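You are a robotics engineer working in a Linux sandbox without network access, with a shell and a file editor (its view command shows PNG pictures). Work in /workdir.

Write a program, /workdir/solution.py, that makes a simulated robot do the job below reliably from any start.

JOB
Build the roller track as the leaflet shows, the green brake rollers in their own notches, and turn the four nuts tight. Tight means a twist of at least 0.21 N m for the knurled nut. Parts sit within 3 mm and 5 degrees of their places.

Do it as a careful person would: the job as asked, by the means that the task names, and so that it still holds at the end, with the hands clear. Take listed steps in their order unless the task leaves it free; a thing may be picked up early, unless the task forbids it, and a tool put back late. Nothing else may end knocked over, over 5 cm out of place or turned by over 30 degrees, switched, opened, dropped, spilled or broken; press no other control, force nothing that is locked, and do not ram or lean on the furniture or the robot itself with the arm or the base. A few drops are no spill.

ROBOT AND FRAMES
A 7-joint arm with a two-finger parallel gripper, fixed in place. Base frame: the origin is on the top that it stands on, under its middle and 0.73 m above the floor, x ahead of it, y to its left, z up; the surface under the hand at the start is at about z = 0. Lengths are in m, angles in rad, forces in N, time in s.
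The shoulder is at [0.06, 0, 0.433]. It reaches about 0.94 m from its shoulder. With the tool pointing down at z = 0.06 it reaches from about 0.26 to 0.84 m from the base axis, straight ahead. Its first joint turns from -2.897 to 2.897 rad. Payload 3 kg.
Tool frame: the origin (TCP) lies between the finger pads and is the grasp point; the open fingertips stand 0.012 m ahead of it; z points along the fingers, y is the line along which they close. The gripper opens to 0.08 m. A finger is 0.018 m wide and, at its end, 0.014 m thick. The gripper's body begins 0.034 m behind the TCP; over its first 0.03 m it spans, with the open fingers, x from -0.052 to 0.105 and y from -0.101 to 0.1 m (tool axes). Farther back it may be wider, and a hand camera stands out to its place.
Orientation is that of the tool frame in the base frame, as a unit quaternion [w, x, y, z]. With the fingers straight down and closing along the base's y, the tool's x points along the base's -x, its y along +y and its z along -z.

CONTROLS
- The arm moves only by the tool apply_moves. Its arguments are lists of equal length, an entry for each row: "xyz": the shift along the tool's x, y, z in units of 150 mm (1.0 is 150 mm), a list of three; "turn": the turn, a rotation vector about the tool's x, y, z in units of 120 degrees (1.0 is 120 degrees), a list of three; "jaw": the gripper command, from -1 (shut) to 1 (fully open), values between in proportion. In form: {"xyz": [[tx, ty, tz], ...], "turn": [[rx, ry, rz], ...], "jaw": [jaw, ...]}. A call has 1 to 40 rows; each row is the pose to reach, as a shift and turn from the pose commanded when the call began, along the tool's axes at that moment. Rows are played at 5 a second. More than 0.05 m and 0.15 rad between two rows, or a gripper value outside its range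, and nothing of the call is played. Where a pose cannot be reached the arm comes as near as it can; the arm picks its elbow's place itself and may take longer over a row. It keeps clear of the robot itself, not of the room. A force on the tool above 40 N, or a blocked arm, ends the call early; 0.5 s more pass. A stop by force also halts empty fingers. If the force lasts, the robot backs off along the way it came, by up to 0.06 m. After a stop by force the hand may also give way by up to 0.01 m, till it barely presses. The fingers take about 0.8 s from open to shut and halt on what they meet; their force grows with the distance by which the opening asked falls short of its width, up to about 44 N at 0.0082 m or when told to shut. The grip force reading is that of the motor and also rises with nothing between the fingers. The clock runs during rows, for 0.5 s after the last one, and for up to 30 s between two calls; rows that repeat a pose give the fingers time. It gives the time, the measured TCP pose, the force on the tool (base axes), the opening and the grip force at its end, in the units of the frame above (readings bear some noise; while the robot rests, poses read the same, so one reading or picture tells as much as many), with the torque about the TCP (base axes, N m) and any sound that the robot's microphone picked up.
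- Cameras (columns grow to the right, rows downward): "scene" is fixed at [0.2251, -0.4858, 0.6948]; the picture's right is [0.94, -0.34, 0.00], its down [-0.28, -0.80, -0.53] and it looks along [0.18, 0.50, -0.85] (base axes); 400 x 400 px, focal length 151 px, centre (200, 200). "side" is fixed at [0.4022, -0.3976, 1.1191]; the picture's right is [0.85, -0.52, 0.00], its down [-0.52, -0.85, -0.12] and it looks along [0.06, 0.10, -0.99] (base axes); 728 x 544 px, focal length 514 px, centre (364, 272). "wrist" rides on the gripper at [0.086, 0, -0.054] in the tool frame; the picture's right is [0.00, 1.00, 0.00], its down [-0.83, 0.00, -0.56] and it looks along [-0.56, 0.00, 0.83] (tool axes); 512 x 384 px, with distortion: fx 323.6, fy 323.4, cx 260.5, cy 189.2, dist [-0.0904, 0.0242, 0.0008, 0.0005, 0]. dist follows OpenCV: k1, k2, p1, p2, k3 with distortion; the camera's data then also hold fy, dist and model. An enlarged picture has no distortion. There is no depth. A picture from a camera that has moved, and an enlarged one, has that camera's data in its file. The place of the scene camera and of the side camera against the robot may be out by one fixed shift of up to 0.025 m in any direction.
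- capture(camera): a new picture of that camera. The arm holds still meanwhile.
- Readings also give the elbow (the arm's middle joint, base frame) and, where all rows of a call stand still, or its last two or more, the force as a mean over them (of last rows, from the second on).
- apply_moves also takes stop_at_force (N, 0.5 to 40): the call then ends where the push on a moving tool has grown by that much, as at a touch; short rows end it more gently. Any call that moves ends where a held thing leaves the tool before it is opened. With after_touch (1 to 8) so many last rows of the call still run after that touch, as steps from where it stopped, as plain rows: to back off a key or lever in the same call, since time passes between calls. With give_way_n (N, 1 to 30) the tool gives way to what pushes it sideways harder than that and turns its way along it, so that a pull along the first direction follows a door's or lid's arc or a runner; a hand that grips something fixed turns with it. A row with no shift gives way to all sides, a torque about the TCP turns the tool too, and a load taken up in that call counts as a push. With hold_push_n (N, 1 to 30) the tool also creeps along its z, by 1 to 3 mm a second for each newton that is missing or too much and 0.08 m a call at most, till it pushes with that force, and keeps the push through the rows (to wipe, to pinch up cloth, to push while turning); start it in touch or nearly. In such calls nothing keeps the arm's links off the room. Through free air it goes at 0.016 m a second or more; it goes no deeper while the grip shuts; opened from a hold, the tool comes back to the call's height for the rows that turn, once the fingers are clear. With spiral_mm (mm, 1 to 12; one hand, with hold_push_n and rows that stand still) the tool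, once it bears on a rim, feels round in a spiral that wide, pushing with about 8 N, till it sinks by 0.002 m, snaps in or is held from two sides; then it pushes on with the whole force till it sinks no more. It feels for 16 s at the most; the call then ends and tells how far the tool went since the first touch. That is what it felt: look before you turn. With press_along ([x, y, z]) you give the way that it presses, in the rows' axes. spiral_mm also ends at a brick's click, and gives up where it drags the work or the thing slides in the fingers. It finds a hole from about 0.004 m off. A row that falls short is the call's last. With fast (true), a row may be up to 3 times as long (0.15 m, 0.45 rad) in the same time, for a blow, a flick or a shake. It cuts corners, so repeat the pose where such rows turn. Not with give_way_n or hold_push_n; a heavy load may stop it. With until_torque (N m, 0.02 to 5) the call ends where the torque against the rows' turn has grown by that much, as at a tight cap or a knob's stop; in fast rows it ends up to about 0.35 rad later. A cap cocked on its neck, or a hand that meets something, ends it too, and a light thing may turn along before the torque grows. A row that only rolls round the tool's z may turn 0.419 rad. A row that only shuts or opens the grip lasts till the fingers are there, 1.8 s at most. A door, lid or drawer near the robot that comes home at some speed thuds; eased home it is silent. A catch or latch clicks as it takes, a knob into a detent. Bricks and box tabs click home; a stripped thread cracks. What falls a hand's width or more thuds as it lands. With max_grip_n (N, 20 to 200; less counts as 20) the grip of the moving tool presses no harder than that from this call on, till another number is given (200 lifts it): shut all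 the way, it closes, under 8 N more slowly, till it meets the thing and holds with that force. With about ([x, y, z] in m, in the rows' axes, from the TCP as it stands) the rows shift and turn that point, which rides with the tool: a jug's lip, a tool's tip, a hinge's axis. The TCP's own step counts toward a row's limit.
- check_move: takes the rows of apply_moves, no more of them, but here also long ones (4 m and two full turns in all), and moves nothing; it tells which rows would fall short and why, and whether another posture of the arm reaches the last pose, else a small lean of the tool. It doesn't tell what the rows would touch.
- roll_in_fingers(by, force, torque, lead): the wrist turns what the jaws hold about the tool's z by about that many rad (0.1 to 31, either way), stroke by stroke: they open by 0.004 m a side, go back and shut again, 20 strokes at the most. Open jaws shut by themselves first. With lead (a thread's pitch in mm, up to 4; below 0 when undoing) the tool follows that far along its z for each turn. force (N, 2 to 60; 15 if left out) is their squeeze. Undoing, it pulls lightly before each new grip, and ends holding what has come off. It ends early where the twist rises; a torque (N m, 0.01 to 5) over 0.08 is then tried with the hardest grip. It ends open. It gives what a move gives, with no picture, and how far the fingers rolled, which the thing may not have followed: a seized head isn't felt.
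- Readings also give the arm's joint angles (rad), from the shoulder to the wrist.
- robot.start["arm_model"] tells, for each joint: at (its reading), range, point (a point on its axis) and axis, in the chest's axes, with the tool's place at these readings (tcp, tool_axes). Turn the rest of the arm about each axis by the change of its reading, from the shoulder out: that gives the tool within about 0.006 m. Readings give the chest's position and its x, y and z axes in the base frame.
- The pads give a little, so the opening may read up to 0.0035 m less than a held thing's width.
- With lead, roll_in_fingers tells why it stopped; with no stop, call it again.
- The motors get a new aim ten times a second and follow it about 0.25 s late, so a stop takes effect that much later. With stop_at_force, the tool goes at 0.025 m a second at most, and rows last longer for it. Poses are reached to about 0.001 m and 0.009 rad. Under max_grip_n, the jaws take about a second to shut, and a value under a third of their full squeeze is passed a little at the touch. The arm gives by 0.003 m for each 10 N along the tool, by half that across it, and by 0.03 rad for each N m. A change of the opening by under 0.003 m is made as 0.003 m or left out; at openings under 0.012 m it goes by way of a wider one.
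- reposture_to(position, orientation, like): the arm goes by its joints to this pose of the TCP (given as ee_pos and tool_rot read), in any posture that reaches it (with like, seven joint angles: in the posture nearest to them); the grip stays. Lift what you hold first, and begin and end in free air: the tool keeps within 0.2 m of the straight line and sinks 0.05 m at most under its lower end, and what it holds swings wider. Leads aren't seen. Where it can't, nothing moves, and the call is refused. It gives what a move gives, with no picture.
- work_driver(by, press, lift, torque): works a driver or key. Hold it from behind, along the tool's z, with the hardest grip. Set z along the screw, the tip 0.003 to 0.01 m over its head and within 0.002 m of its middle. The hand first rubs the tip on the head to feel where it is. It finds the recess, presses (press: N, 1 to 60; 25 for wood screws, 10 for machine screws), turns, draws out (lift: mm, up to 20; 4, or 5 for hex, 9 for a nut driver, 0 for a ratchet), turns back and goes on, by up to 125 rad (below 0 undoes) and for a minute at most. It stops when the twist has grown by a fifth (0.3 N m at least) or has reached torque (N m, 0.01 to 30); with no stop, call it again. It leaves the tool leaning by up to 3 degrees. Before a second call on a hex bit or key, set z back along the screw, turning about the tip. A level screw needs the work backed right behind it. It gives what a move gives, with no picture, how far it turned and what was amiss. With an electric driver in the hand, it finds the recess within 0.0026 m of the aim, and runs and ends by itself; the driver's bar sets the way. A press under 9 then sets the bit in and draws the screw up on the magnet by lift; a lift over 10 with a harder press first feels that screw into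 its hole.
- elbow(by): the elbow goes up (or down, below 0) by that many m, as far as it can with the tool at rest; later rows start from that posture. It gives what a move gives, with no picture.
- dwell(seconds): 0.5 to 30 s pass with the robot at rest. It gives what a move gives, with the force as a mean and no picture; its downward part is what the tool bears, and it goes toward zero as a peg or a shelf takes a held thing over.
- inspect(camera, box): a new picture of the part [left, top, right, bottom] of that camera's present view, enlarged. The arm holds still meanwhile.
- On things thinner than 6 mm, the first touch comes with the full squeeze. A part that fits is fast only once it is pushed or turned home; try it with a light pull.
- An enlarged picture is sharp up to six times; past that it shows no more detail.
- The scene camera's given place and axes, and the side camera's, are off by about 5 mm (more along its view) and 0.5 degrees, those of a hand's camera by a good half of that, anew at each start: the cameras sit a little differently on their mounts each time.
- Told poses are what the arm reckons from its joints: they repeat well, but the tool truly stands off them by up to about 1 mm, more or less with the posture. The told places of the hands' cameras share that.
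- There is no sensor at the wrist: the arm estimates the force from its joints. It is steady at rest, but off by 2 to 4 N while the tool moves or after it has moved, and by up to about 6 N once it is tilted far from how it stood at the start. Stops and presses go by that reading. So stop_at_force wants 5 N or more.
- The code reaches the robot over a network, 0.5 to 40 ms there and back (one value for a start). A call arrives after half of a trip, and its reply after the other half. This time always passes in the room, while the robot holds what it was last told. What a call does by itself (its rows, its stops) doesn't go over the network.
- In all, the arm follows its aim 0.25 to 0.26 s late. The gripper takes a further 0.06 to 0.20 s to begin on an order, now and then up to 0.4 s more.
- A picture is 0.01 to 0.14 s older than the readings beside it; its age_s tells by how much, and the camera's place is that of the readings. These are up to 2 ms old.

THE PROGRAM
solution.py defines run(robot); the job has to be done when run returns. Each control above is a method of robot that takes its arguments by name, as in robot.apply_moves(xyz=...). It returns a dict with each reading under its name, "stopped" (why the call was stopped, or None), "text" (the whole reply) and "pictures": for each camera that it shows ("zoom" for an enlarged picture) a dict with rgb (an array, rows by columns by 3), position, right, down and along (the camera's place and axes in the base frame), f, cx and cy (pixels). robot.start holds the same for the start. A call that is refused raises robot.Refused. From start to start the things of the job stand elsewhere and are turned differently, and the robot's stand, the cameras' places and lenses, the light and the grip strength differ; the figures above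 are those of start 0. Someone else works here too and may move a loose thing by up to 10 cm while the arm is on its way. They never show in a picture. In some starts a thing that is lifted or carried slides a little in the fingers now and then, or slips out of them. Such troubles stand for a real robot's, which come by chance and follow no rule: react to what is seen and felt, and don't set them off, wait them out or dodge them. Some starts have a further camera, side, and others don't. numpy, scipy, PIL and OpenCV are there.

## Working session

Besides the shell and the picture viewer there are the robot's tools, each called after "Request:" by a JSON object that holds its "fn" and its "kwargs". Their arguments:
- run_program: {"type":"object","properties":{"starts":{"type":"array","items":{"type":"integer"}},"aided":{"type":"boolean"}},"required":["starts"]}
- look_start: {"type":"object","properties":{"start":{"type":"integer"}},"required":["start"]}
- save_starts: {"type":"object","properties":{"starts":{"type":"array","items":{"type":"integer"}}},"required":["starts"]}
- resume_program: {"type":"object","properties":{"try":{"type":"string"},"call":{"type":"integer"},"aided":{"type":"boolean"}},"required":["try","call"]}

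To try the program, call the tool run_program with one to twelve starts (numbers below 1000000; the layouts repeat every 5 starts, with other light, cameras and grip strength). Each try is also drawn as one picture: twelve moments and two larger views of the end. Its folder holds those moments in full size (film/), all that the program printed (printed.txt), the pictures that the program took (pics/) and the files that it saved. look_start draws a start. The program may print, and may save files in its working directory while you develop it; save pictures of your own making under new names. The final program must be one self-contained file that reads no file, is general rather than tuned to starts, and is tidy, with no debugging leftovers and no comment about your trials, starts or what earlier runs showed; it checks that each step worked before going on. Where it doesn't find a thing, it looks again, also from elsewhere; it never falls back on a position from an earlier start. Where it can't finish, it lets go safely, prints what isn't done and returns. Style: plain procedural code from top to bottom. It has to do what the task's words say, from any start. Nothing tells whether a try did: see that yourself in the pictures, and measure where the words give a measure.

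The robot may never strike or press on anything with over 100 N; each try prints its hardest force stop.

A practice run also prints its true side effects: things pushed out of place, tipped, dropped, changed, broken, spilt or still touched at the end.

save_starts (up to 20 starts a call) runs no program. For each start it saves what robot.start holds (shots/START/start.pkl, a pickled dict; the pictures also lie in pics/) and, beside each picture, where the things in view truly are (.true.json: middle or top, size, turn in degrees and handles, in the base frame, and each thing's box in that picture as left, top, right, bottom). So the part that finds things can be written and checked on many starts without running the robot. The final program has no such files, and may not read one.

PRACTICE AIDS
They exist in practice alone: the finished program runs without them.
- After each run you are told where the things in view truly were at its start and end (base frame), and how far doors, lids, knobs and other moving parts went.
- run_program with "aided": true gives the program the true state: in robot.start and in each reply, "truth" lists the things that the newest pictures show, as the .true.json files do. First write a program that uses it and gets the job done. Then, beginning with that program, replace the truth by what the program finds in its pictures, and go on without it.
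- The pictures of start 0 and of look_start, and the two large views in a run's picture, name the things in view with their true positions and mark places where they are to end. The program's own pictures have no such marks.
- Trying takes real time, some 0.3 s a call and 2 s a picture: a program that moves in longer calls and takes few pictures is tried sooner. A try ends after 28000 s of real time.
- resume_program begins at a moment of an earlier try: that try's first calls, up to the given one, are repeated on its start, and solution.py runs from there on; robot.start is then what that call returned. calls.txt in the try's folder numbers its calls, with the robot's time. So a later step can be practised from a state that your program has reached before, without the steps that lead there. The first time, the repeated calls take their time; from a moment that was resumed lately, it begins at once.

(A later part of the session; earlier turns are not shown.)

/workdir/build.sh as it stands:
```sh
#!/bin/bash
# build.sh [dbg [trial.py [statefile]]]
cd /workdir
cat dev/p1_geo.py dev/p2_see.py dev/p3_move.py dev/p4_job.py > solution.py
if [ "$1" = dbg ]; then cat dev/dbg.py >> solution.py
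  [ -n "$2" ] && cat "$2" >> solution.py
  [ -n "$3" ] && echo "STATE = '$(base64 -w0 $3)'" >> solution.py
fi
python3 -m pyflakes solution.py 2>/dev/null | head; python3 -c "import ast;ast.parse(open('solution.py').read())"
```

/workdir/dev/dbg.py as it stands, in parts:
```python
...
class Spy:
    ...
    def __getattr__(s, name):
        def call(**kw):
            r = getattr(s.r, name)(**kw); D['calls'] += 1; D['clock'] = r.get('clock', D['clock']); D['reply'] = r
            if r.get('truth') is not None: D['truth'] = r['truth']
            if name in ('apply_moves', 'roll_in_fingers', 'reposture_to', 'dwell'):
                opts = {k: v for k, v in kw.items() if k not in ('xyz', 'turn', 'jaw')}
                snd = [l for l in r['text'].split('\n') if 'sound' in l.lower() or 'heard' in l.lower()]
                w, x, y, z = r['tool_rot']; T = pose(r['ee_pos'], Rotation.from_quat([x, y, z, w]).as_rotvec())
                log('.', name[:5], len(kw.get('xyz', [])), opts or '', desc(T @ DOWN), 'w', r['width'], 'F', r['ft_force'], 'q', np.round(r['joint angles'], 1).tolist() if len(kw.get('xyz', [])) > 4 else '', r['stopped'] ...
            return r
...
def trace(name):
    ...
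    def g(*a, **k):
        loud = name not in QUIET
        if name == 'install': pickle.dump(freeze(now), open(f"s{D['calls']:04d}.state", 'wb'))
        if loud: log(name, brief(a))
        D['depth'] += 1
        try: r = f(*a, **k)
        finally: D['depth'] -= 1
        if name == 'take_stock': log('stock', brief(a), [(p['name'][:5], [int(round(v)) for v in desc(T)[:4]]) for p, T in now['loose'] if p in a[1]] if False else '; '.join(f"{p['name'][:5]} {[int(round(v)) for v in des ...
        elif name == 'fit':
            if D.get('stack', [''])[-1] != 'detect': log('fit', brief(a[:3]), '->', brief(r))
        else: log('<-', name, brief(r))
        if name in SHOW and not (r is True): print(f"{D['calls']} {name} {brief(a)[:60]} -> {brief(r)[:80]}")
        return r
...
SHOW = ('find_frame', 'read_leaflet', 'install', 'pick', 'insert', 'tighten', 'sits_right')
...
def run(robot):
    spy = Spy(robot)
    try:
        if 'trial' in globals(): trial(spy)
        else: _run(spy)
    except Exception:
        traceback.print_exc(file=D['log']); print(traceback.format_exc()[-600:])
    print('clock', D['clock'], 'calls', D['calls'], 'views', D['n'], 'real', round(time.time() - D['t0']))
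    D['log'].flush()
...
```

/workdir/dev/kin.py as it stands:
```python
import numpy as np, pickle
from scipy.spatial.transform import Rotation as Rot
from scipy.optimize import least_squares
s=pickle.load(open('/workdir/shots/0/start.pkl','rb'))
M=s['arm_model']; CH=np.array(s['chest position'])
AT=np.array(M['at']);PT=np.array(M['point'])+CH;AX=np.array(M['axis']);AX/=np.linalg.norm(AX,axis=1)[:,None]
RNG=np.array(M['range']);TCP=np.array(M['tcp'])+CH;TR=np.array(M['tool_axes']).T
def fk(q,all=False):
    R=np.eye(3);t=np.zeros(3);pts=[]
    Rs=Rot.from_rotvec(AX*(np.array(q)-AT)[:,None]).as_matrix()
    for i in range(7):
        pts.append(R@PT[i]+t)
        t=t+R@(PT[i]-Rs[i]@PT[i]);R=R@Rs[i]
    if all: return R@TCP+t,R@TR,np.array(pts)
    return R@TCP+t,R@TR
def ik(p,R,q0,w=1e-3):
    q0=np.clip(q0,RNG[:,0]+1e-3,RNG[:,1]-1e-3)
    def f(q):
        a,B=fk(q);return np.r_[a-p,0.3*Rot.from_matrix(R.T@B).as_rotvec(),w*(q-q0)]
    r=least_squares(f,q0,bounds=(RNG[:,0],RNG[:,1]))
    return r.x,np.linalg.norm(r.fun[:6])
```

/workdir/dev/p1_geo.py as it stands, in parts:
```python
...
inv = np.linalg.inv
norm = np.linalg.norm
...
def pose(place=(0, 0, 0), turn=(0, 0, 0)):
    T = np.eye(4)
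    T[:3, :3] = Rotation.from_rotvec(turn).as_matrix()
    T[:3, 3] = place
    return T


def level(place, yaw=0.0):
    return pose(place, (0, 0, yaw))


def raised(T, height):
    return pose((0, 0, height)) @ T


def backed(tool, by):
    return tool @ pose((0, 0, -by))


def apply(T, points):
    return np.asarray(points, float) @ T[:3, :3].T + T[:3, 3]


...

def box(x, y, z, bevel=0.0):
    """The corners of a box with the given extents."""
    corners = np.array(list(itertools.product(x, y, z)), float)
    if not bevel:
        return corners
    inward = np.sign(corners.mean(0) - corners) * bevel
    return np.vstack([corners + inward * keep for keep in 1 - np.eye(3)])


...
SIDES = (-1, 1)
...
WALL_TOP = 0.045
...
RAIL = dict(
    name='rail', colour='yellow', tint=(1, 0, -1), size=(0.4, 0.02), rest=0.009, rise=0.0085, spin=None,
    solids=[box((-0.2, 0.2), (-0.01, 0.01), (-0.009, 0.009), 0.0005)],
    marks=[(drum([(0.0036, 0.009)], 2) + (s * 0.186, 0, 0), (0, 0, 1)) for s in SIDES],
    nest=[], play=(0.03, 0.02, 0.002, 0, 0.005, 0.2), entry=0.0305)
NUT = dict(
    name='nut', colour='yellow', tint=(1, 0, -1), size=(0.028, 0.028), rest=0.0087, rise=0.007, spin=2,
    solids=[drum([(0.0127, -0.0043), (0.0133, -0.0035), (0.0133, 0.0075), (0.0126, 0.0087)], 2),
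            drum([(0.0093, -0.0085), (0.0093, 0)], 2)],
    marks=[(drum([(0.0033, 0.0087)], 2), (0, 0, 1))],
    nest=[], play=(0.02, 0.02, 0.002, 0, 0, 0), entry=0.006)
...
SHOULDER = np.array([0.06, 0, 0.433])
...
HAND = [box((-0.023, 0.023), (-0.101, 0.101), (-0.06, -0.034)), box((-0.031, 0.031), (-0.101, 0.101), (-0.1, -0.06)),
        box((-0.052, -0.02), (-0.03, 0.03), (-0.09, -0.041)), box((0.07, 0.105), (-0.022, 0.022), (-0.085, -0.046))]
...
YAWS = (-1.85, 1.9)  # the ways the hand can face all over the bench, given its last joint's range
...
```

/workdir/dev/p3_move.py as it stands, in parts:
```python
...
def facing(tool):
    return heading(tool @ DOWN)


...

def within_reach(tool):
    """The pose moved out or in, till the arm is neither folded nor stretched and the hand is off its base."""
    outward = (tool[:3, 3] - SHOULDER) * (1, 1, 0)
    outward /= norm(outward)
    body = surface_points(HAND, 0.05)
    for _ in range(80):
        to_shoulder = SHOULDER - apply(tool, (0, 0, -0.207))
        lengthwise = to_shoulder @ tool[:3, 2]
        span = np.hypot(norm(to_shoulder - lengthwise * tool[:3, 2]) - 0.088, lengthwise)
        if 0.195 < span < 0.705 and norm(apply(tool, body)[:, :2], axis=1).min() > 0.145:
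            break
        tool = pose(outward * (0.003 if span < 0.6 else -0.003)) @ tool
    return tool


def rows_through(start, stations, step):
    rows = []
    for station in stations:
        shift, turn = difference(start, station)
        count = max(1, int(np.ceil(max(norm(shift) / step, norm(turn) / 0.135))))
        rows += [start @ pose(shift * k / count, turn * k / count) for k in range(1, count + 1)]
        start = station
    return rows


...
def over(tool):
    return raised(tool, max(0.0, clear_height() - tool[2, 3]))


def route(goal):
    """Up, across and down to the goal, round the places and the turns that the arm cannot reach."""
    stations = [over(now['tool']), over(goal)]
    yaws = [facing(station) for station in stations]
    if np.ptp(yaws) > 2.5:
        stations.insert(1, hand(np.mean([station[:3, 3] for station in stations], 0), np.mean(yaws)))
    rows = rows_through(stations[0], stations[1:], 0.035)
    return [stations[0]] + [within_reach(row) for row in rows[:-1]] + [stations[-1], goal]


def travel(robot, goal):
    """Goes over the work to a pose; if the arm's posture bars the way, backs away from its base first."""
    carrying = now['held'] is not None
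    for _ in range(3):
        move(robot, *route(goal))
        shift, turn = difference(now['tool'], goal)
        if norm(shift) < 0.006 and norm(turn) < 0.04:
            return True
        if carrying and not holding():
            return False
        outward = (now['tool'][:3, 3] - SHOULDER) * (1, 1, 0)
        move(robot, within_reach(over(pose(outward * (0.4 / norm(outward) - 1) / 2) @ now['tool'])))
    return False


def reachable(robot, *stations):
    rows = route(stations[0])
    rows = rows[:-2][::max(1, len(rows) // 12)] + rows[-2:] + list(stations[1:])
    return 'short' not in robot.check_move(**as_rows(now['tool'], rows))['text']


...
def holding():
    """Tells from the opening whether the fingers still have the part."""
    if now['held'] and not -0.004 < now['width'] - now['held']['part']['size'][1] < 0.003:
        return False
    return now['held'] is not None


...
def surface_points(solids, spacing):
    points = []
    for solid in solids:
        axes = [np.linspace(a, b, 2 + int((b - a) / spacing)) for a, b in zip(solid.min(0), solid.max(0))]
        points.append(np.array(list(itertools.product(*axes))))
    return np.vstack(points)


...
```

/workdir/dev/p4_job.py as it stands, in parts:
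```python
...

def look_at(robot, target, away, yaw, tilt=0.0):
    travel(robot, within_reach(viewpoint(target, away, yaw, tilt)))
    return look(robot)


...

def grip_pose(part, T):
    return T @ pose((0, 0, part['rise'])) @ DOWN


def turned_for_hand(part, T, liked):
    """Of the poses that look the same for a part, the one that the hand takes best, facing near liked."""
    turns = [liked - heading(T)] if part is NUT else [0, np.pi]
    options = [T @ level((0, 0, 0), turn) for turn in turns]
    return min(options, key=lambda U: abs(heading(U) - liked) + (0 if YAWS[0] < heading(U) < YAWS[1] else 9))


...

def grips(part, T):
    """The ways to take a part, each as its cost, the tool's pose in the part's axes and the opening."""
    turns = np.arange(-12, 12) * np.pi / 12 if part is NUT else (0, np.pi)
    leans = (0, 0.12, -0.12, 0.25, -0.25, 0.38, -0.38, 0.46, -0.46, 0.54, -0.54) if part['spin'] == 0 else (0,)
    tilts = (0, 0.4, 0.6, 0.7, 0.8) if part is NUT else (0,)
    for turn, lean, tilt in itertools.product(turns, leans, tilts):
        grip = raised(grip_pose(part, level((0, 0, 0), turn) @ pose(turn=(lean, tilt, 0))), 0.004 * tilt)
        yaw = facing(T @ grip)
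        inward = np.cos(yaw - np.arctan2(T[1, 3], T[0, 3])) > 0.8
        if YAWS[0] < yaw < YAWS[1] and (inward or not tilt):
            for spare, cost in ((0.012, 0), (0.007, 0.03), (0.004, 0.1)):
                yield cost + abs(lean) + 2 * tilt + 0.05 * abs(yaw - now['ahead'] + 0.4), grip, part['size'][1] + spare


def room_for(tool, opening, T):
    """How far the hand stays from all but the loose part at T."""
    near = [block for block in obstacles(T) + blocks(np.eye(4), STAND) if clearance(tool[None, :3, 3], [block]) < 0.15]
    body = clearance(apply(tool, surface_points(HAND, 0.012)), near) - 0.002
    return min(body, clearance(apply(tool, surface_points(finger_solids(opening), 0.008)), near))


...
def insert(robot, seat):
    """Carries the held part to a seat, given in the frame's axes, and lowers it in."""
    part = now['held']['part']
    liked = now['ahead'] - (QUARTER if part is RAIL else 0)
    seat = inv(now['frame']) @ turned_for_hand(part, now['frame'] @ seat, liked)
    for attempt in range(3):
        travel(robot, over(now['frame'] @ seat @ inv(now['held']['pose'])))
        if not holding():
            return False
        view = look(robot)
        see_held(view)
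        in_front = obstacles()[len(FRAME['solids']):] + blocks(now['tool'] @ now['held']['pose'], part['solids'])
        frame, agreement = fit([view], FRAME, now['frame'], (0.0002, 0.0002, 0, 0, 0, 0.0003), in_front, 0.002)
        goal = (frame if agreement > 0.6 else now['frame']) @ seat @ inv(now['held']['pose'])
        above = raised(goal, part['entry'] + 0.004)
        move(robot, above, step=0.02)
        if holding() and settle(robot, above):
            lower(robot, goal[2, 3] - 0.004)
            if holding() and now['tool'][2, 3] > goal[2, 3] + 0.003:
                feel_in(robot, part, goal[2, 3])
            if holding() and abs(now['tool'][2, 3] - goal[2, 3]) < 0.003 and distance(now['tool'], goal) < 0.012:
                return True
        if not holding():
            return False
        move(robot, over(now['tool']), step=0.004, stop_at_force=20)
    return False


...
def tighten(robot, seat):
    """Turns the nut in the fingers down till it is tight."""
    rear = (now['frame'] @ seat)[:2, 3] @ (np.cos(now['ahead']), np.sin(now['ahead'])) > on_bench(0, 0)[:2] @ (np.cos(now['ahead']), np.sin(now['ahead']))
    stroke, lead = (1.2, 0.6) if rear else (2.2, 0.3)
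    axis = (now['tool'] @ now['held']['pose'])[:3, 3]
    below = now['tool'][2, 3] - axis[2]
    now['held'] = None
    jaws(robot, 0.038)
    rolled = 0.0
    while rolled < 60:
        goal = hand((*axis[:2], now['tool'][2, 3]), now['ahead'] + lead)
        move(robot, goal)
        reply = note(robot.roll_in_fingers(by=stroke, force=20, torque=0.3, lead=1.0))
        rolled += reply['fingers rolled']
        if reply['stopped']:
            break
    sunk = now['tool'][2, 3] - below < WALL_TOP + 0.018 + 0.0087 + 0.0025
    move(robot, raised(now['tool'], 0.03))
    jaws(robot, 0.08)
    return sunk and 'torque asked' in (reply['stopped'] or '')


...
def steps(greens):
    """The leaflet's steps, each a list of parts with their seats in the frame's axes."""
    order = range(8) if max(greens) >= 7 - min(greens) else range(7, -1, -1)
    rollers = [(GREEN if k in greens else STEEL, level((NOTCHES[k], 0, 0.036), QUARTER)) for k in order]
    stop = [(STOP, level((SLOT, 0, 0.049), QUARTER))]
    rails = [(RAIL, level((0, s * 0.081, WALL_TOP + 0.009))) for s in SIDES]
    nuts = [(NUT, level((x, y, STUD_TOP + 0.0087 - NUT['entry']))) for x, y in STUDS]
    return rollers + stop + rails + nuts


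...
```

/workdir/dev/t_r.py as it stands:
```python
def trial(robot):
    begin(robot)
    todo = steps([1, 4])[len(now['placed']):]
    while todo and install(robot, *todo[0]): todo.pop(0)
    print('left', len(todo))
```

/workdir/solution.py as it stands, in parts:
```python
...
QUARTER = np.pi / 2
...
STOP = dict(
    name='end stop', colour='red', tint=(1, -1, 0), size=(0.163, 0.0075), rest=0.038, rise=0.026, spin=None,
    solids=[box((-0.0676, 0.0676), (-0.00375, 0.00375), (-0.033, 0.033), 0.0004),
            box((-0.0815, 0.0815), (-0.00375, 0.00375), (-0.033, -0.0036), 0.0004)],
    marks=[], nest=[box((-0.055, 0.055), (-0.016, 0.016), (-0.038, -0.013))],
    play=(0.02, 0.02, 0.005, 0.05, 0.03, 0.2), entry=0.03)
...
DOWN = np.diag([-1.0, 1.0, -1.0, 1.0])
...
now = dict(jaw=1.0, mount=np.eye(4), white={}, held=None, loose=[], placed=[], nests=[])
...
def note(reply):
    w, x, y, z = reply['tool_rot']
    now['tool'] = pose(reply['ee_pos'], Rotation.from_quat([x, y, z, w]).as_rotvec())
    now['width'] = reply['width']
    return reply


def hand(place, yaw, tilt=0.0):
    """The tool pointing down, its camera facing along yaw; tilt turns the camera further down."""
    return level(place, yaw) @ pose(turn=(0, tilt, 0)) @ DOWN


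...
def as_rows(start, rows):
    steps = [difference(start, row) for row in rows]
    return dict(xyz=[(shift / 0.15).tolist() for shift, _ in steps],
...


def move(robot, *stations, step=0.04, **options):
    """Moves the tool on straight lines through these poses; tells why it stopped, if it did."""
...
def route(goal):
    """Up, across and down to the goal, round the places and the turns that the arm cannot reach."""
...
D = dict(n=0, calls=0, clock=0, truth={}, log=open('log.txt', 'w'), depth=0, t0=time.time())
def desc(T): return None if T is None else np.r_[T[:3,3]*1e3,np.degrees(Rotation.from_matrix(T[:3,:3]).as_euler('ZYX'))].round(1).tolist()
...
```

Request:
{"fn": "resume_program", "kwargs": {"try": "018_start10", "call": 214}}

```text
start 10: the program ran to its end; ended at 296 s after 9 calls; force stops 0; side effects: track stop is still touched; picture: runs/020_start10/film.png
truly, at the start (base frame, m): steel roller middle [0.213, -0.208, 0.026], turned 0.0 degrees; steel roller middle [0.783, -0.208, 0.026], turned 0.0 degrees; steel roller middle [0.121, -0.208, 0.026], turned 0.0 degrees; green brake roller middle [0.829, -0.208, 0.026], turned 0.0 degrees; steel roller middle [0.737, -0.208, 0.026], turned 0.0 degrees; steel roller middle [0.075, -0.208, 0.026], turned 0.0 degrees; green brake roller middle [0.875, -0.208, 0.026], turned 0.0 degrees; steel roller middle [0.167, -0.208, 0.026], turned 0.0 degrees; end stop middle [-0.045, -0.25, 0.038], turned 0.0 degrees; guide rail middle [0.331, -0.405, 0.009], turned 6.0 degrees; guide rail middle [0.638, -0.342, 0.009], turned -1.0 degrees; knurled nut middle [-0.02, -0.379, 0.009], turned -91.0 degrees; knurled nut middle [0.08, -0.353, 0.009], turned -57.0 degrees; knurled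 nut middle [0.024, -0.289, 0.009], turned -117.0 degrees; knurled nut middle [0.006, -0.226, 0.009], turned -89.0 degrees; track leaflet middle [0.439, 0.022, 0.133], turned -1.0 degrees
truly, at the end (base frame, m): steel roller middle [0.399, -0.205, 0.036], turned 0.0 degrees; steel roller middle [0.315, -0.205, 0.036], turned 0.0 degrees; steel roller middle [0.525, -0.205, 0.036], turned 0.0 degrees; green brake roller middle [0.441, -0.204, 0.036], turned 0.0 degrees; steel roller middle [0.356, -0.205, 0.037], turned 0.0 degrees; steel roller middle [0.609, -0.204, 0.036], turned 0.0 degrees; green brake roller middle [0.567, -0.205, 0.036], turned 0.0 degrees; steel roller middle [0.482, -0.205, 0.037], turned 0.0 degrees; end stop middle [0.469, -0.288, 0.156], turned -1.0 degrees; guide rail middle [0.331, -0.405, 0.009], turned 6.0 degrees; guide rail middle [0.638, -0.342, 0.009], turned -1.0 degrees; knurled nut middle [-0.02, -0.379, 0.009], turned -91.0 degrees; knurled nut middle [0.08, -0.353, 0.009], turned -57.0 degrees; knurled nut middle [0.024, -0.289, 0.009], turned -117.0 degrees; knurled nut middle [0.006, -0.226, 0.009], turned -89.0 degrees; track leaflet middle [0.439, 0.022, 0.133], turned -1.0 degrees
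refused it found no way there; nothing moved
refused it found no way there; nothing moved
refused it found no way there; nothing moved
refused it found no way there; nothing moved
[10.0, -250.0, 160.0] [-0.2 -0.4  0.1] [-1.438, 0.206, -0.257, 2.691, -0.045, 0.944, -0.096] 4.6 7.9 None
refused it found no way there; nothing moved
[470.0, -286.0, 180.0] [0.6 0.1 0.3] [-0.456, 0.335, -0.138, 2.391, 0.122, 0.421, -0.698] 2.5 4.4 None
[470.0, -286.0, 180.0] [-0.1 -0.2 -0.3] [-0.766, 0.337, 0.141, 2.391, -0.117, 0.419, -2.087] 2.6 4.5 None
clock: 295.5
ee_pos: [0.4698, -0.2861, 0.1797]
tool_rot: [-0.001, -0.705, 0.71, -0.001]
ft_force: [-0.2, -1.4, -0.6]
torque: [0.21, 0.01, 0.07]
width: 0.0078
gripper_force: 34.8
joint angles: [-0.766, 0.337, 0.141, 2.391, -0.117, 0.419, -2.087]
elbow: [0.1989, -0.117, 0.7039]
chest position: [0.0, -
clock 295.5 calls 4 views 0 real 23
```

```bash
cd /workdir; cat > dev/t_d.py <<'EOF'
def trial(robot):
    begin(robot)
    now['jaw'] = -1
    def q(s): print(s, desc(now['tool'] @ DOWN)[:4], np.round(D['reply']['joint angles'], 2).tolist(), D['reply']['elbow'])
    goal = hand((.6395, -.205, .154), QUARTER)
    rows = route(goal)
    print(robot.check_move(**as_rows(now['tool'], rows))['text'])
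    move(robot, *rows[:2]); q('2')
    move(robot, *rows[2:12]); q('12')
    move(robot, *rows[12:]); q('end')
    print(D['reply']['text'][:200])
    note(robot.elbow(by=.2)); q('elbow')
    for k in range(2):
        move(robot, *route(hand((.075, -.208, .07), QUARTER))); q('in')
        if k: note(robot.elbow(by=.2)); q('elbow')
        move(robot, *route(hand((.6, -.208, .11), QUARTER))); q('out')
EOF
./build.sh dbg dev/t_d.py runs/018_start10/s0066.state; cat >> solution.py <<'EOF'
_b = begin
def begin(robot):
    _b(robot); now['held'] = dict(part=STOP, pose=np.eye(4))
EOF
```

```text
(no output)
```

Request:
{"fn": "resume_program", "kwargs": {"try": "018_start10", "call": 214}}

```text
start 10: the program ran to its end; ended at 307 s after 10 calls; force stops 1, the hardest at 40 N; side effects: track stop is still touched; picture: runs/021_start10/film.png
truly, at the start (base frame, m): steel roller middle [0.213, -0.208, 0.026], turned 0.0 degrees; steel roller middle [0.783, -0.208, 0.026], turned 0.0 degrees; steel roller middle [0.121, -0.208, 0.026], turned 0.0 degrees; green brake roller middle [0.829, -0.208, 0.026], turned 0.0 degrees; steel roller middle [0.737, -0.208, 0.026], turned 0.0 degrees; steel roller middle [0.075, -0.208, 0.026], turned 0.0 degrees; green brake roller middle [0.875, -0.208, 0.026], turned 0.0 degrees; steel roller middle [0.167, -0.208, 0.026], turned 0.0 degrees; end stop middle [-0.045, -0.25, 0.038], turned 0.0 degrees; guide rail middle [0.331, -0.405, 0.009], turned 6.0 degrees; guide rail middle [0.638, -0.342, 0.009], turned -1.0 degrees; knurled nut middle [-0.02, -0.379, 0.009], turned -91.0 degrees; knurled nut middle [0.08, -0.353, 0.009], turned -57.0 degrees; knurled nut middle [0.024, -0.289, 0.009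], turned -117.0 degrees; knurled nut middle [0.006, -0.226, 0.009], turned -89.0 degrees; track leaflet middle [0.439, 0.022, 0.133], turned -1.0 degrees
truly, at the end (base frame, m): steel roller middle [0.399, -0.205, 0.036], turned 0.0 degrees; steel roller middle [0.315, -0.205, 0.036], turned 0.0 degrees; steel roller middle [0.525, -0.205, 0.036], turned 0.0 degrees; green brake roller middle [0.441, -0.204, 0.036], turned 0.0 degrees; steel roller middle [0.356, -0.205, 0.037], turned 0.0 degrees; steel roller middle [0.609, -0.204, 0.036], turned 0.0 degrees; green brake roller middle [0.567, -0.205, 0.036], turned 0.0 degrees; steel roller middle [0.482, -0.205, 0.037], turned 0.0 degrees; end stop middle [0.458, -0.211, 0.122], turned 0.0 degrees; guide rail middle [0.331, -0.405, 0.009], turned 6.0 degrees; guide rail middle [0.638, -0.342, 0.009], turned -1.0 degrees; knurled nut middle [-0.02, -0.379, 0.009], turned -91.0 degrees; knurled nut middle [0.08, -0.353, 0.009], turned -57.0 degrees; knurled nut middle [0.024, -0.289, 0.009], turned -117.0 degrees; knurled nut middle [0.006, -0.226, 0.009], turned -89.0 degrees; track leaflet middle [0.439, 0.022, 0.133], turned -1.0 degrees
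would fall short: row 16, 17, 18, 19, 20, 21, 22 (row 16: joint 5, 6 at its end (1 is at the shoulder); short by 0.021 m and 0.0 rad; another posture of the arm reaches the last pose)
2 [-14.5, -258.5, 154.3, 90.0] [-1.09, 0.44, -1.0, 2.72, -2.01, -0.4, -1.58] [0.0789, -0.186, 0.7012]
12 [332.1, -224.5, 153.4, 90.2] [-0.04, 0.59, -0.84, 2.39, -2.21, -0.54, -0.08] [0.278, -0.0699, 0.666]
end [446.2, -218.1, 153.5, 90.1] [-0.33, 0.64, -0.25, 1.95, -2.87, -0.57, 0.81] [0.2929, -0.1011, 0.638]
clock: 289.9
ee_pos: [0.4462, -0.2181, 0.1535]
tool_rot: [0.001, 0.708, -0.707, 0.004]
ft_force: [-1.0, -0.3, -0.9]
torque: [-0.05, -0.11, 0.15]
width: 0.0078
gripper_force: 34.7
joint angles: [-0.328
elbow [445.7, -217.9, 153.5, 90.0] [-0.33, 0.64, -0.26, 1.95, -2.87, -0.57, 0.81] [0.2929, -0.1011, 0.638]
in [74.9, -204.4, 82.5, 89.6] [-1.87, 0.47, 0.1, 2.74, -2.54, 0.08, -0.79] [0.0049, -0.2091, 0.6769]
out [449.3, -206.6, 151.2, 90.4] [-0.31, 0.64, -0.25, 1.96, -2.85, -0.56, 0.81] [0.295, -0.0969, 0.6391]
in [75.2, -205.1, 77.8, 89.8] [-1.85, 0.49, 0.09, 2.73, -2.55, 0.08, -0.78] [0.0061, -0.215, 0.6731]
elbow [75.2, -205.1, 77.8, 89.7] [-1.85, 0.49, 0.1, 2.73, -2.56, 0.09, -0.78] [0.0061, -0.215, 0.6731]
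out [457.9, -206.9, 145.1, 90.1] [-0.3, 0.67, -0.25, 1.92, -2.86, -0.57, 0.84] [0.301, -0.096, 0.631]
clock 307.2 calls 10 views 0 real 42
```

```bash
cd /workdir; python3 - <<'EOF'
import sys;sys.path.insert(0,'dev')
from kin import *
for j4 in (3.037,3.0,2.986,2.95,2.9,2.85,2.8,2.7,1.0,.8,.6,.47):
    p,R,pts=fk([0,.3,0,j4,0,0,0],True);print(j4,np.linalg.norm(pts[5]-pts[0]).round(4),end='; ')
print()
p,R,pts=fk([-1.852, 0.398, -0.194, 2.986, -0.316, -0.246, -3.293],True);print(p,pts[5],np.linalg.norm(pts[5]-pts[0]))
Rd=Rot.from_euler('z',90,degrees=True).as_matrix()@np.diag([-1,1,-1])
for r,z in ((.27,.064),(.27,.1),(.27,.154),(.3,.154),(.33,.154),(.36,.154),(.4,.154),(.26,.09),(.26,.11),(.22,.03),(.3,.03),(.36,.03)):
    q,e=ik(np.array([.06,-r,z]),Rd,np.array([-1.57,.3,0,2.9,0,0,-3.14]));print(r,z,q.round(2),round(e,4))
EOF
cat > dev/t_d.py <<'EOF'
def trial(robot):
    begin(robot)
    now['jaw'] = -1
    def q(s): print(s, desc(now['tool'] @ DOWN)[:4], np.round(D['reply']['joint angles'], 2).tolist(), round(D['clock']))
    for place in ((.26, -.33, .2), (.24, -.3, .25)):
        move(robot, hand(place, QUARTER)); q('at')
        G = now['tool']; az = np.arctan2(G[1, 3], G[0, 3] - .06); x, y, z, w = Rotation.from_matrix(G[:3, :3]).as_quat()
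        try: note(robot.reposture_to(position=G[:3, 3].tolist(), orientation=[w, x, y, z], like=[az, .3, 0, 2.6, 0, .2, az - QUARTER])); q('re')
        except robot.Refused as e: print(e)
EOF
./build.sh dbg dev/t_d.py
```

```text
3.037 0.2125; 3.0 0.2246; 2.986 0.2291; 2.95 0.2409; 2.9 0.2572; 2.85 0.2733; 2.8 0.2894; 2.7 0.3212; 1.0 0.6942; 0.8 0.7095; 0.6 0.7178; 0.47 0.7194; 
[-0.04516824 -0.25049683  0.09451065] [-0.03205633 -0.16365172  0.30162211] 0.22913658863702221
0.27 0.064 [-1.57  0.55 -0.    2.94 -0.   -0.35 -3.14] 0.0
0.27 0.1 [-1.57  0.36 -0.    3.01 -0.   -0.23 -3.14] 0.0
0.27 0.154 [-2.19  0.08  0.38  3.04 -0.79  0.04 -2.6 ] 0.0001
0.3 0.154 [-1.57  0.09  0.    3.   -0.    0.05 -3.14] 0.0
0.33 0.154 [-1.57  0.13  0.    2.91 -0.    0.09 -3.14] 0.0
0.36 0.154 [-1.57  0.18  0.    2.83 -0.    0.14 -3.14] 0.0
0.4 0.154 [-1.57  0.24  0.    2.7  -0.    0.2  -3.14] 0.0
0.26 0.09 [-1.57  0.42 -0.    3.02 -0.   -0.29 -3.14] 0.0
0.26 0.11 [-1.4   0.32 -0.28  3.04 -0.41 -0.22 -2.83] 0.0
0.22 0.03 [-1.57  0.76 -0.    2.96 -0.   -0.58 -3.14] 0.0031
0.3 0.03 [-1.57  0.68 -0.    2.8  -0.   -0.34 -3.14] 0.0
0.36 0.03 [-1.57  0.67 -0.    2.66 -0.   -0.18 -3.14] 0.0
```

Request:
{"fn": "resume_program", "kwargs": {"try": "018_start10", "call": 215}}

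```text
start 10: the program ran to its end; ended at 291 s after 4 calls; force stops 0; side effects: track stop is still touched; picture: runs/022_start10/film.png
truly, at the start (base frame, m): steel roller middle [0.213, -0.208, 0.026], turned 0.0 degrees; steel roller middle [0.783, -0.208, 0.026], turned 0.0 degrees; steel roller middle [0.121, -0.208, 0.026], turned 0.0 degrees; green brake roller middle [0.829, -0.208, 0.026], turned 0.0 degrees; steel roller middle [0.737, -0.208, 0.026], turned 0.0 degrees; steel roller middle [0.075, -0.208, 0.026], turned 0.0 degrees; green brake roller middle [0.875, -0.208, 0.026], turned 0.0 degrees; steel roller middle [0.167, -0.208, 0.026], turned 0.0 degrees; end stop middle [-0.045, -0.25, 0.038], turned 0.0 degrees; guide rail middle [0.331, -0.405, 0.009], turned 6.0 degrees; guide rail middle [0.638, -0.342, 0.009], turned -1.0 degrees; knurled nut middle [-0.02, -0.379, 0.009], turned -91.0 degrees; knurled nut middle [0.08, -0.353, 0.009], turned -57.0 degrees; knurled nut middle [0.024, -0.289, 0.009], turned -117.0 degrees; knurled nut middle [0.006, -0.226, 0.009], turned -89.0 degrees; track leaflet middle [0.439, 0.022, 0.133], turned -1.0 degrees
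truly, at the end (base frame, m): steel roller middle [0.399, -0.205, 0.036], turned 0.0 degrees; steel roller middle [0.315, -0.205, 0.036], turned 0.0 degrees; steel roller middle [0.525, -0.205, 0.036], turned 0.0 degrees; green brake roller middle [0.441, -0.204, 0.036], turned 0.0 degrees; steel roller middle [0.356, -0.205, 0.037], turned 0.0 degrees; steel roller middle [0.609, -0.204, 0.036], turned 0.0 degrees; green brake roller middle [0.567, -0.205, 0.036], turned 0.0 degrees; steel roller middle [0.482, -0.205, 0.037], turned 0.0 degrees; end stop middle [0.252, -0.32, 0.191], turned 0.0 degrees; guide rail middle [0.331, -0.405, 0.009], turned 6.0 degrees; guide rail middle [0.638, -0.342, 0.009], turned -1.0 degrees; knurled nut middle [-0.02, -0.379, 0.009], turned -91.0 degrees; knurled nut middle [0.08, -0.353, 0.009], turned -57.0 degrees; knurled nut middle [0.024, -0.289, 0.009], turned -117.0 degrees; knurled nut middle [0.006, -0.226, 0.009], turned -89.0 degrees; track leaflet middle [0.439, 0.022, 0.133], turned -1.0 degrees
at [258.6, -329.0, 199.1, 89.8] [-0.68, 0.44, -0.44, 2.2, -2.8, -0.57, 0.21] 290
it found no way there; nothing moved
at [252.1, -318.5, 215.0, 89.8] [-0.65, 0.37, -0.46, 2.25, -2.83, -0.58, 0.22] 291
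it found no way there; nothing moved
clock 291.1 calls 2 views 0 real 14
```

```bash
cd /workdir
python3 - <<'EOF'
s=open('dev/p3_move.py').read()
old=s[s.index('def within_reach'):s.index('def rows_through')]
s=s.replace(old,'''def span(tool):
    """The distance from the shoulder to the wrist; the elbow's range allows 0.213 to 0.72."""
    to_shoulder = SHOULDER - apply(tool, (0, 0, -0.207))
    lengthwise = to_shoulder @ tool[:3, 2]
    return np.hypot(norm(to_shoulder - lengthwise * tool[:3, 2]) - 0.088, lengthwise)


def within_reach(tool):
    """The pose moved out or in, till the arm is neither folded nor stretched and the hand is off its base."""
    outward = (tool[:3, 3] - SHOULDER) * (1, 1, 0)
    outward /= norm(outward)
    body = surface_points(HAND, 0.05)
    for _ in range(100):
        if 0.228 < span(tool) < 0.705 and norm(apply(tool, body)[:, :2], axis=1).min() > 0.145:
            break
        tool = pose(outward * (0.003 if span(tool) < 0.6 else -0.003)) @ tool
    return tool


''')
old=s[s.index('def route'):s.index('def travel')]
s=s.replace(old,'''def route(goal):
    """Up, across and down to the goal, round the places and the turns that the arm cannot reach."""
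    stations = [over(now['tool']), over(goal), goal]
    yaws = [facing(station) for station in stations[:2]]
    if np.ptp(yaws) > 2.5:
        stations.insert(1, hand((now['tool'][:3, 3] + goal[:3, 3]) / 2, np.mean(yaws)))
        stations[1] = over(stations[1])
    return [within_reach(row) for row in rows_through(now['tool'], stations, 0.035)[:-1]] + [goal]


''')
s=s.replace('''    rows = rows[:-2][::max(1, len(rows) // 12)] + rows[-2:] + list(stations[1:])
''','''    rows = rows[:-3][::1 + len(rows) // 30] + rows[-3:] + list(stations[1:])
''')
open('dev/p3_move.py','w').write(s)
s=open('dev/p4_job.py').read()
s=s.replace('''            for spare, cost in ((0.012, 0), (0.007, 0.03), (0.004, 0.1)):
                yield cost + abs(lean) + 2 * tilt + 0.05 * abs(yaw - now['ahead'] + 0.4), grip, part['size'][1] + spare
''','''            cost = abs(lean) + 2 * tilt + 0.05 * abs(yaw - now['ahead'] + 0.4)
            cost += 20 * max(0.0, 0.232 - span(backed(T @ grip, 0.035)))
            for spare, extra in ((0.012, 0), (0.007, 0.03), (0.004, 0.1)):
                yield cost + extra, grip, part['size'][1] + spare
''')
s=s.replace('''        travel(robot, over(now['frame'] @ seat @ inv(now['held']['pose'])))
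        if not holding():
            return False
''','''        if not travel(robot, within_reach(over(now['frame'] @ seat @ inv(now['held']['pose'])))) or not holding():
            return False
''')
s=s.replace("        move(robot, over(now['tool']), step=0.004, stop_at_force=20)\n","        move(robot, above, step=0.004, stop_at_force=20)\n")
open('dev/p4_job.py','w').write(s)
s=open('dev/dbg.py').read()
s=s.replace("""            if r.get('truth') is not None""","""            if 'joint angles' in r and abs(r['joint angles'][4]) > D.get('j5', (0,))[0]: D['j5'] = (abs(r['joint angles'][4]), D['calls'])
            if r.get('truth') is not None""").replace("'real', round(time.time() - D['t0']))","'real', round(time.time() - D['t0']), 'j5', D.get('j5'))")
s=s.replace("""        if name in SHOW and not (r is True): print""","""        if name in SHOW and r is False: D['bad'] = D.get('bad', 0) + 1
        if D.get('bad', 0) > globals().get('MAXBAD', 3): D['bad'] = 0; raise RuntimeError('too many failures')
        if name in SHOW and not (r is True): print""")
s=s.replace("print(traceback.format_exc()[-600:])","print(traceback.format_exc()[-300:])")
open('dev/dbg.py','w').write(s)
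EOF
./build.sh dbg dev/t_r.py runs/018_start10/s0066.state
```

```text
(no output)
```

Request:
{"fn": "resume_program", "kwargs": {"try": "018_start10", "call": 203, "aided": true}}

```text
start 10: the program ran to its end; ended at 311 s after 28 calls; force stops 0; side effects: none; picture: runs/023_start10/film.png
truly, at the start (base frame, m): steel roller middle [0.213, -0.208, 0.026], turned 0.0 degrees; steel roller middle [0.783, -0.208, 0.026], turned 0.0 degrees; steel roller middle [0.121, -0.208, 0.026], turned 0.0 degrees; green brake roller middle [0.829, -0.208, 0.026], turned 0.0 degrees; steel roller middle [0.737, -0.208, 0.026], turned 0.0 degrees; steel roller middle [0.075, -0.208, 0.026], turned 0.0 degrees; green brake roller middle [0.875, -0.208, 0.026], turned 0.0 degrees; steel roller middle [0.167, -0.208, 0.026], turned 0.0 degrees; end stop middle [-0.045, -0.25, 0.038], turned 0.0 degrees; guide rail middle [0.331, -0.405, 0.009], turned 6.0 degrees; guide rail middle [0.638, -0.342, 0.009], turned -1.0 degrees; knurled nut middle [-0.02, -0.379, 0.009], turned -91.0 degrees; knurled nut middle [0.08, -0.353, 0.009], turned -57.0 degrees; knurled nut middle [0.024, -0.289, 0.009], turned -117.0 degrees; knurled nut middle [0.006, -0.226, 0.009], turned -89.0 degrees; track leaflet middle [0.439, 0.022, 0.133], turned -1.0 degrees
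truly, at the end (base frame, m): steel roller middle [0.399, -0.205, 0.036], turned 0.0 degrees; steel roller middle [0.315, -0.205, 0.036], turned 0.0 degrees; steel roller middle [0.525, -0.205, 0.036], turned 0.0 degrees; green brake roller middle [0.441, -0.204, 0.036], turned 0.0 degrees; steel roller middle [0.356, -0.205, 0.037], turned 0.0 degrees; steel roller middle [0.609, -0.204, 0.036], turned 0.0 degrees; green brake roller middle [0.567, -0.205, 0.036], turned 0.0 degrees; steel roller middle [0.482, -0.205, 0.037], turned 0.0 degrees; end stop middle [0.639, -0.205, 0.048], turned 0.0 degrees; guide rail middle [0.331, -0.405, 0.009], turned 6.0 degrees; guide rail middle [0.638, -0.342, 0.009], turned -1.0 degrees; knurled nut middle [-0.02, -0.379, 0.009], turned -91.0 degrees; knurled nut middle [0.08, -0.353, 0.009], turned -57.0 degrees; knurled nut middle [0.024, -0.289, 0.009], turned -117.0 degrees; knurled nut middle [0.006, -0.226, 0.009], turned -89.0 degrees; track leaflet middle [0.439, 0.022, 0.133], turned -1.0 degrees
22 pick (, rail, [638.8, -341.5, 9.0, 179.7, 0.0, 0.0], view5) -> False
24 pick (, rail, [638.6, -341.4, 9.0, 179.7, 0.0, 0.0], view6) -> False
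26 pick (, rail, [639.0, -341.4, 9.0, 179.7, 0.0, -0.0], view7) -> False
     ~^^^^^^^^^
  File "solution.py", line 1162, in g
    if D.get('bad', 0) > globals().get('MAXBAD', 3): D['bad'] = 0; raise RuntimeError('too many failures')
                                                                   ^^^^^^^^^^^^^^^^^^^^^^^^^^^^^^^^^^^^^^^
RuntimeError: too many failures

clock 311.2 calls 28 views 8 real 139 j5 (0.469, 16)
```

```bash
cd /workdir; python3 - <<'EOF'
s=open('dev/p4_job.py').read()
old=s[s.index('def grip_pose'):s.index('def turned_for_hand')]
s=s.replace(old,'')
old=s[s.index('def grips'):s.index('def room_for')]
s=s.replace(old,'''def grips(part, T):
    """The ways to take a part, each as its cost, the tool's pose in the part's axes and the opening."""
    turns = np.arange(-12, 12) * np.pi / 12 if part is NUT else (0, np.pi)
    leans = both_ways(0.12, 0.25, 0.38, 0.46, 0.54) if part['spin'] == 0 else [0]
    tilts = (0, 0.4, 0.6, 0.7, 0.8) if part is NUT else [0]
    shifts = both_ways(0.02, 0.036, 0.05, 0.07) if part is RAIL else [0]
    lifts = (0, 0.003) if part is RAIL else [0]
    for turn, lean, tilt, shift, lift in itertools.product(turns, leans, tilts, shifts, lifts):
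        grip = level((shift, 0, lift + 0.004 * tilt), turn) @ pose(turn=(lean, tilt, 0)) @ raised(DOWN, part['rise'])
        yaw = facing(T @ grip)
        leans_outward = np.cos(yaw - np.arctan2(T[1, 3], T[0, 3])) > 0.8
        if YAWS[0] < yaw < YAWS[1] and (leans_outward or not tilt):
            cost = abs(lean) + 2 * tilt + 3 * abs(shift) + 20 * lift + 0.05 * abs(yaw - now['ahead'] + 0.4)
            cost += 20 * max(0.0, 0.232 - span(backed(T @ grip, 0.035)))
            for spare, extra in ((0.012, 0), (0.007, 0.03), (0.004, 0.1)):
                yield cost + extra, grip, part['size'][1] + spare


''')
s=s.replace('''    rails = [(RAIL, level((0, s * 0.081, WALL_TOP + 0.009))) for s in SIDES]
''','''    rails = [(RAIL, level((0, s * 0.081, WALL_TOP + 0.009))) for s in SIDES]
    rails.sort(key=lambda rail: -behind(rail[1]))
''')
old=s[s.index("    rear = (now['frame'] @ seat)"):s.index("    axis = (now['tool']")]
s=s.replace(old,"    stroke, lead = (1.2, 0.6) if behind(seat) > 0 else (2.2, 0.3)\n")
s=s.replace('''def look_at(''','''def behind(seat):
    """How far a seat lies behind the frame's middle, toward the leaflet."""
    return (now['frame'][:2, :2] @ seat[:2, 3]) @ (np.cos(now['ahead']), np.sin(now['ahead']))


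def look_at(''',1)
open('dev/p4_job.py','w').write(s)
s=open('dev/p1_geo.py').read()
s=s.replace('''def box(x, y''','''def both_ways(*amounts):
    return [0] + [sign * amount for amount in amounts for sign in (1, -1)]


def box(x, y''')
open('dev/p1_geo.py','w').write(s)
EOF
ls runs/023_start10/*.state; ./lg 023 0 20
```

```text
runs/023_start10/s0000.state
runs/023_start10/s0020.state
[ 0 0.0] install (,end stop,[163.7,0.0,49.0,90.0,0.0,0.0])
[ 0 0.0] locate (,end stop,[-48.1,-250.0,37.9,90.5,-0.0,4.2])
[ 1 274.8] . apply 24 [-87.3,-291.1,164.3,90.4,-0.4,0.1] w 0.0796 F [1.7,0.0,0.4] q [-1.9,0.1,-0.1,2.9,0.0,0.1,-3.6] 
[ 2 274.8] view 1 wrist
[ 2 274.8] <- detect ([-44.8,-250.5,37.8,90.1,-0.0,-0.5])
[ 2 274.8] stock (view1,(end stop)) end s [-45,-250,38,90]
[ 2 274.8] <- locate ([-44.8,-250.5,37.8,90.1,-0.0,-0.5],view1)
[ 2 274.8] pick (,end stop,[-44.8,-250.5,37.8,90.1,-0.0,-0.5],view1)
[ 3 274.8] <- choose_grip ([0.0,0.0,26.0,180.0,0.0,180.0],0.0195)
[ 4 276.6] . apply 5 [-45.5,-250.4,99.3,90.3,0.2,-0.2] w 0.0796 F [0.0,-1.1,-0.1] q [-2.0,0.4,-0.0,3.0,-0.1,-0.2,-3.5] 
[ 5 276.6] view 2 wrist
[ 5 276.6] fit ((view1,view2),end stop,[-44.8,-250.5,37.8,90.1,-0.0,-0.5]) -> ([-44.4,-249.6,35.9,90.1,-0.3,-0.4],0.9064)
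[ 6 278.1] . apply 1 [-45.1,-250.5,99.1,90.4,0.3,-0.6] w 0.019 F [0.9,-1.3,-1.0] q 
[ 7 278.8] . apply 1 [-45.0,-250.0,91.6,89.8,-0.4,-0.2] w 0.019 F [0.2,-1.1,0.8] q 
[ 8 280.9] . apply 8 s9 [-44.0,-249.8,62.2,89.9,-0.3,-0.6] w 0.019 F [1.1,-0.5,0.7] q [-1.9,0.6,-0.2,2.9,-0.3,-0.3,-3.3] 
[ 9 282.1] . apply 1 [-44.2,-249.9,62.3,90.0,-0.2,-0.6] w 0.0078 F [0.1,-1.1,1.6] q 
[ 10 283.0] . apply 2 [-44.4,-249.6,93.7,89.9,-0.3,-0.6] w 0.0078 F [0.9,-0.9,-2.3] q 
[ 10 283.0] <- pick True
[ 10 283.0] insert (,[163.7,0.0,49.0,90.0,0.0,0.0])
[ 11 288.8] . apply 26 [639.1,-203.2,154.8,90.3,0.1,-0.1] w 0.0078 F [0.4,-1.1,-1.6] q [-0.7,0.7,0.4,1.9,-0.4,0.6,-1.6] 
[ 12 288.8] view 3 wrist
[ 12 288.8] fit ((view3),end stop,[639.1,-203.0,128.4,90.3,0.0,-0.1]) -> ([639.5,-204.2,130.0,90.4,1.0,-0.1],0.9754)
[ 12 288.8] <- see_held True
[ 12 288.8] fit ((view3),frame,[475.8,-205.1,0.0,0.1,0.0,0.0]) -> ([476.0,-205.1,0.0,0.1,0.0,0.0],0.8525)
[ 13 290.1] . apply 3 [640.3,-203.7,107.8,90.3,-0.6,0.2] w 0.0078 F [0.6,-1.3,-1.3] q 
[ 14 290.9] . apply 1 [638.7,-204.4,107.6,89.8,-1.1,0.0] w 0.0078 F [-0.2,-1.3,-0.4] q 
[ 15 291.6] . apply 1 [638.8,-204.3,107.5,89.8,-1.1,0.0] w 0.0078 F [-0.3,-1.3,-0.3] q 
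[ 16 299.7] . apply 38 s9 [639.6,-203.7,72.5,89.8,-0.4,-0.1] w 0.0078 F [0.0,-0.7,3.2] q [-0.7,0.9,0.3,1.9,-0.5,0.5,-1.6] 
[ 16 299.7] <- insert True
[ 17 301.6] . apply 1 [639.6,-203.8,72.4,89.8,-0.4,-0.1] w 0.0167 F [1.0,-1.1,-1.1] q 
[ 18 302.5] . apply 2 [638.7,-204.3,100.2,89.8,-1.0,0.2] w 0.0167 F [0.5,-0.1,-1.2] q 
[ 19 303.8] . apply 1 [638.9,-204.4,100.2,89.8,-1.0,0.2] w 0.0796 F [0.5,-0.1,-1.3] q 
[ 19 303.8] sits_right (,end stop,[163.7,0.0,49.0,90.0,0.0,0.0])
[ 20 303.8] view 4 wrist
[ 20 303.8] fit ((view4),end stop,[639.5,-204.7,49.0,90.1,0.0,0.0]) -> ([639.9,-206.2,49.8,90.0,1.6,-0.0],0.9323)
[ 20 303.8] <- sits_right True
[ 20 303.8] <- install True
[ 20 303.8] install (,rail,[0.0,-81.0,54.0,0.0,0.0,0.0])
[ 20 303.8] locate (,rail,[637.9,-342.1,9.0,179.6,-0.0,-0.0])
Traceback (most recent call last):
 File "solution.py",line 1179,in run
 if 'trial' in globals(): trial(spy)
 ~~~~~^^^^^
 File "solution.py",line 1192,in trial
 while todo and install(robot,*todo[0]): todo.pop(0)
 ~~~~~~~^^^^^^^^^^^^^^^^^
 File "solution.py",line 1169,in h
 try: return g(*a,**k)
 ~^^^^^^^^^
 File "solution.py",line 1155,in g
 try: r = f(*a,**k)
 ~^^^^^^^^^
 File "solution.py",line 1046,in install
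 if not pick(robot,part,T,view):
 ~~~~^^^^^^^^^^^^^^^^^^^^^^
 File "solution.py",line 1169,in h
 try: return g(*a,**k)
 ~^^^^^^^^^
 File "solution.py",line 1162,in g
 if D.get('bad',0) > globals().get('MAXBAD',3): D['bad'] = 0; raise RuntimeError('too many failures')
 ^^^^^^^^^^^^^^^^^^^^^^^^^^^^^^^^^^^^^^^
RuntimeError: too many failures
```

```bash
cd /workdir; sed -i 's/n=substr($0,2,4)+0; if (n>=a/n=substr($0,2,4)+0; if (substr($0,1,1)=="[" \&\& n>=a/' lg; sed -i 's/| cut/-e "s\/ q $\/\/" | cut/' lg; ./build.sh dbg dev/t_r.py runs/023_start10/s0020.state
```

```text
(no output)
```

Request:
{"fn": "resume_program", "kwargs": {"try": "023_start10", "call": 223, "aided": true}}

```text
start 10: the program ran to its end; ended at 611 s after 91 calls; force stops 0; side effects: none; picture: runs/024_start10/film.png
truly, at the start (base frame, m): steel roller middle [0.213, -0.208, 0.026], turned 0.0 degrees; steel roller middle [0.783, -0.208, 0.026], turned 0.0 degrees; steel roller middle [0.121, -0.208, 0.026], turned 0.0 degrees; green brake roller middle [0.829, -0.208, 0.026], turned 0.0 degrees; steel roller middle [0.737, -0.208, 0.026], turned 0.0 degrees; steel roller middle [0.075, -0.208, 0.026], turned 0.0 degrees; green brake roller middle [0.875, -0.208, 0.026], turned 0.0 degrees; steel roller middle [0.167, -0.208, 0.026], turned 0.0 degrees; end stop middle [-0.045, -0.25, 0.038], turned 0.0 degrees; guide rail middle [0.331, -0.405, 0.009], turned 6.0 degrees; guide rail middle [0.638, -0.342, 0.009], turned -1.0 degrees; knurled nut middle [-0.02, -0.379, 0.009], turned -91.0 degrees; knurled nut middle [0.08, -0.353, 0.009], turned -57.0 degrees; knurled nut middle [0.024, -0.289, 0.009], turned -117.0 degrees; knurled nut middle [0.006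, -0.226, 0.009], turned -89.0 degrees; track leaflet middle [0.439, 0.022, 0.133], turned -1.0 degrees
truly, at the end (base frame, m): steel roller middle [0.399, -0.205, 0.036], turned 0.0 degrees; steel roller middle [0.315, -0.205, 0.036], turned 0.0 degrees; steel roller middle [0.525, -0.205, 0.036], turned 0.0 degrees; green brake roller middle [0.441, -0.204, 0.036], turned 0.0 degrees; steel roller middle [0.356, -0.205, 0.037], turned 0.0 degrees; steel roller middle [0.609, -0.204, 0.036], turned 0.0 degrees; green brake roller middle [0.567, -0.205, 0.036], turned 0.0 degrees; steel roller middle [0.482, -0.205, 0.037], turned 0.0 degrees; end stop middle [0.639, -0.205, 0.048], turned 0.0 degrees; guide rail middle [0.476, -0.286, 0.054], turned 0.0 degrees; guide rail middle [0.476, -0.124, 0.054], turned 0.0 degrees; knurled nut middle [0.289, -0.286, 0.071], turned -88.0 degrees; knurled nut middle [0.08, -0.353, 0.009], turned -57.0 degrees; knurled nut middle [0.024, -0.289, 0.009], turned -117.0 degrees; knurled nut middle [0.006, -0.226, 0.009], turned -89.0 degrees; track leaflet middle [0.439, 0.022, 0.133], turned -1.0 degrees
91 tighten (, [-186.0, -81.0, 77.9, 0.0, 0.0, 0.0]) -> False
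91 install (, nut, [-186.0, -81.0, 77.9, 0.0, 0.0, 0.0]) -> False
left 4
clock 611.2 calls 91 views 11 real 450 j5 (1.112, 88)
```

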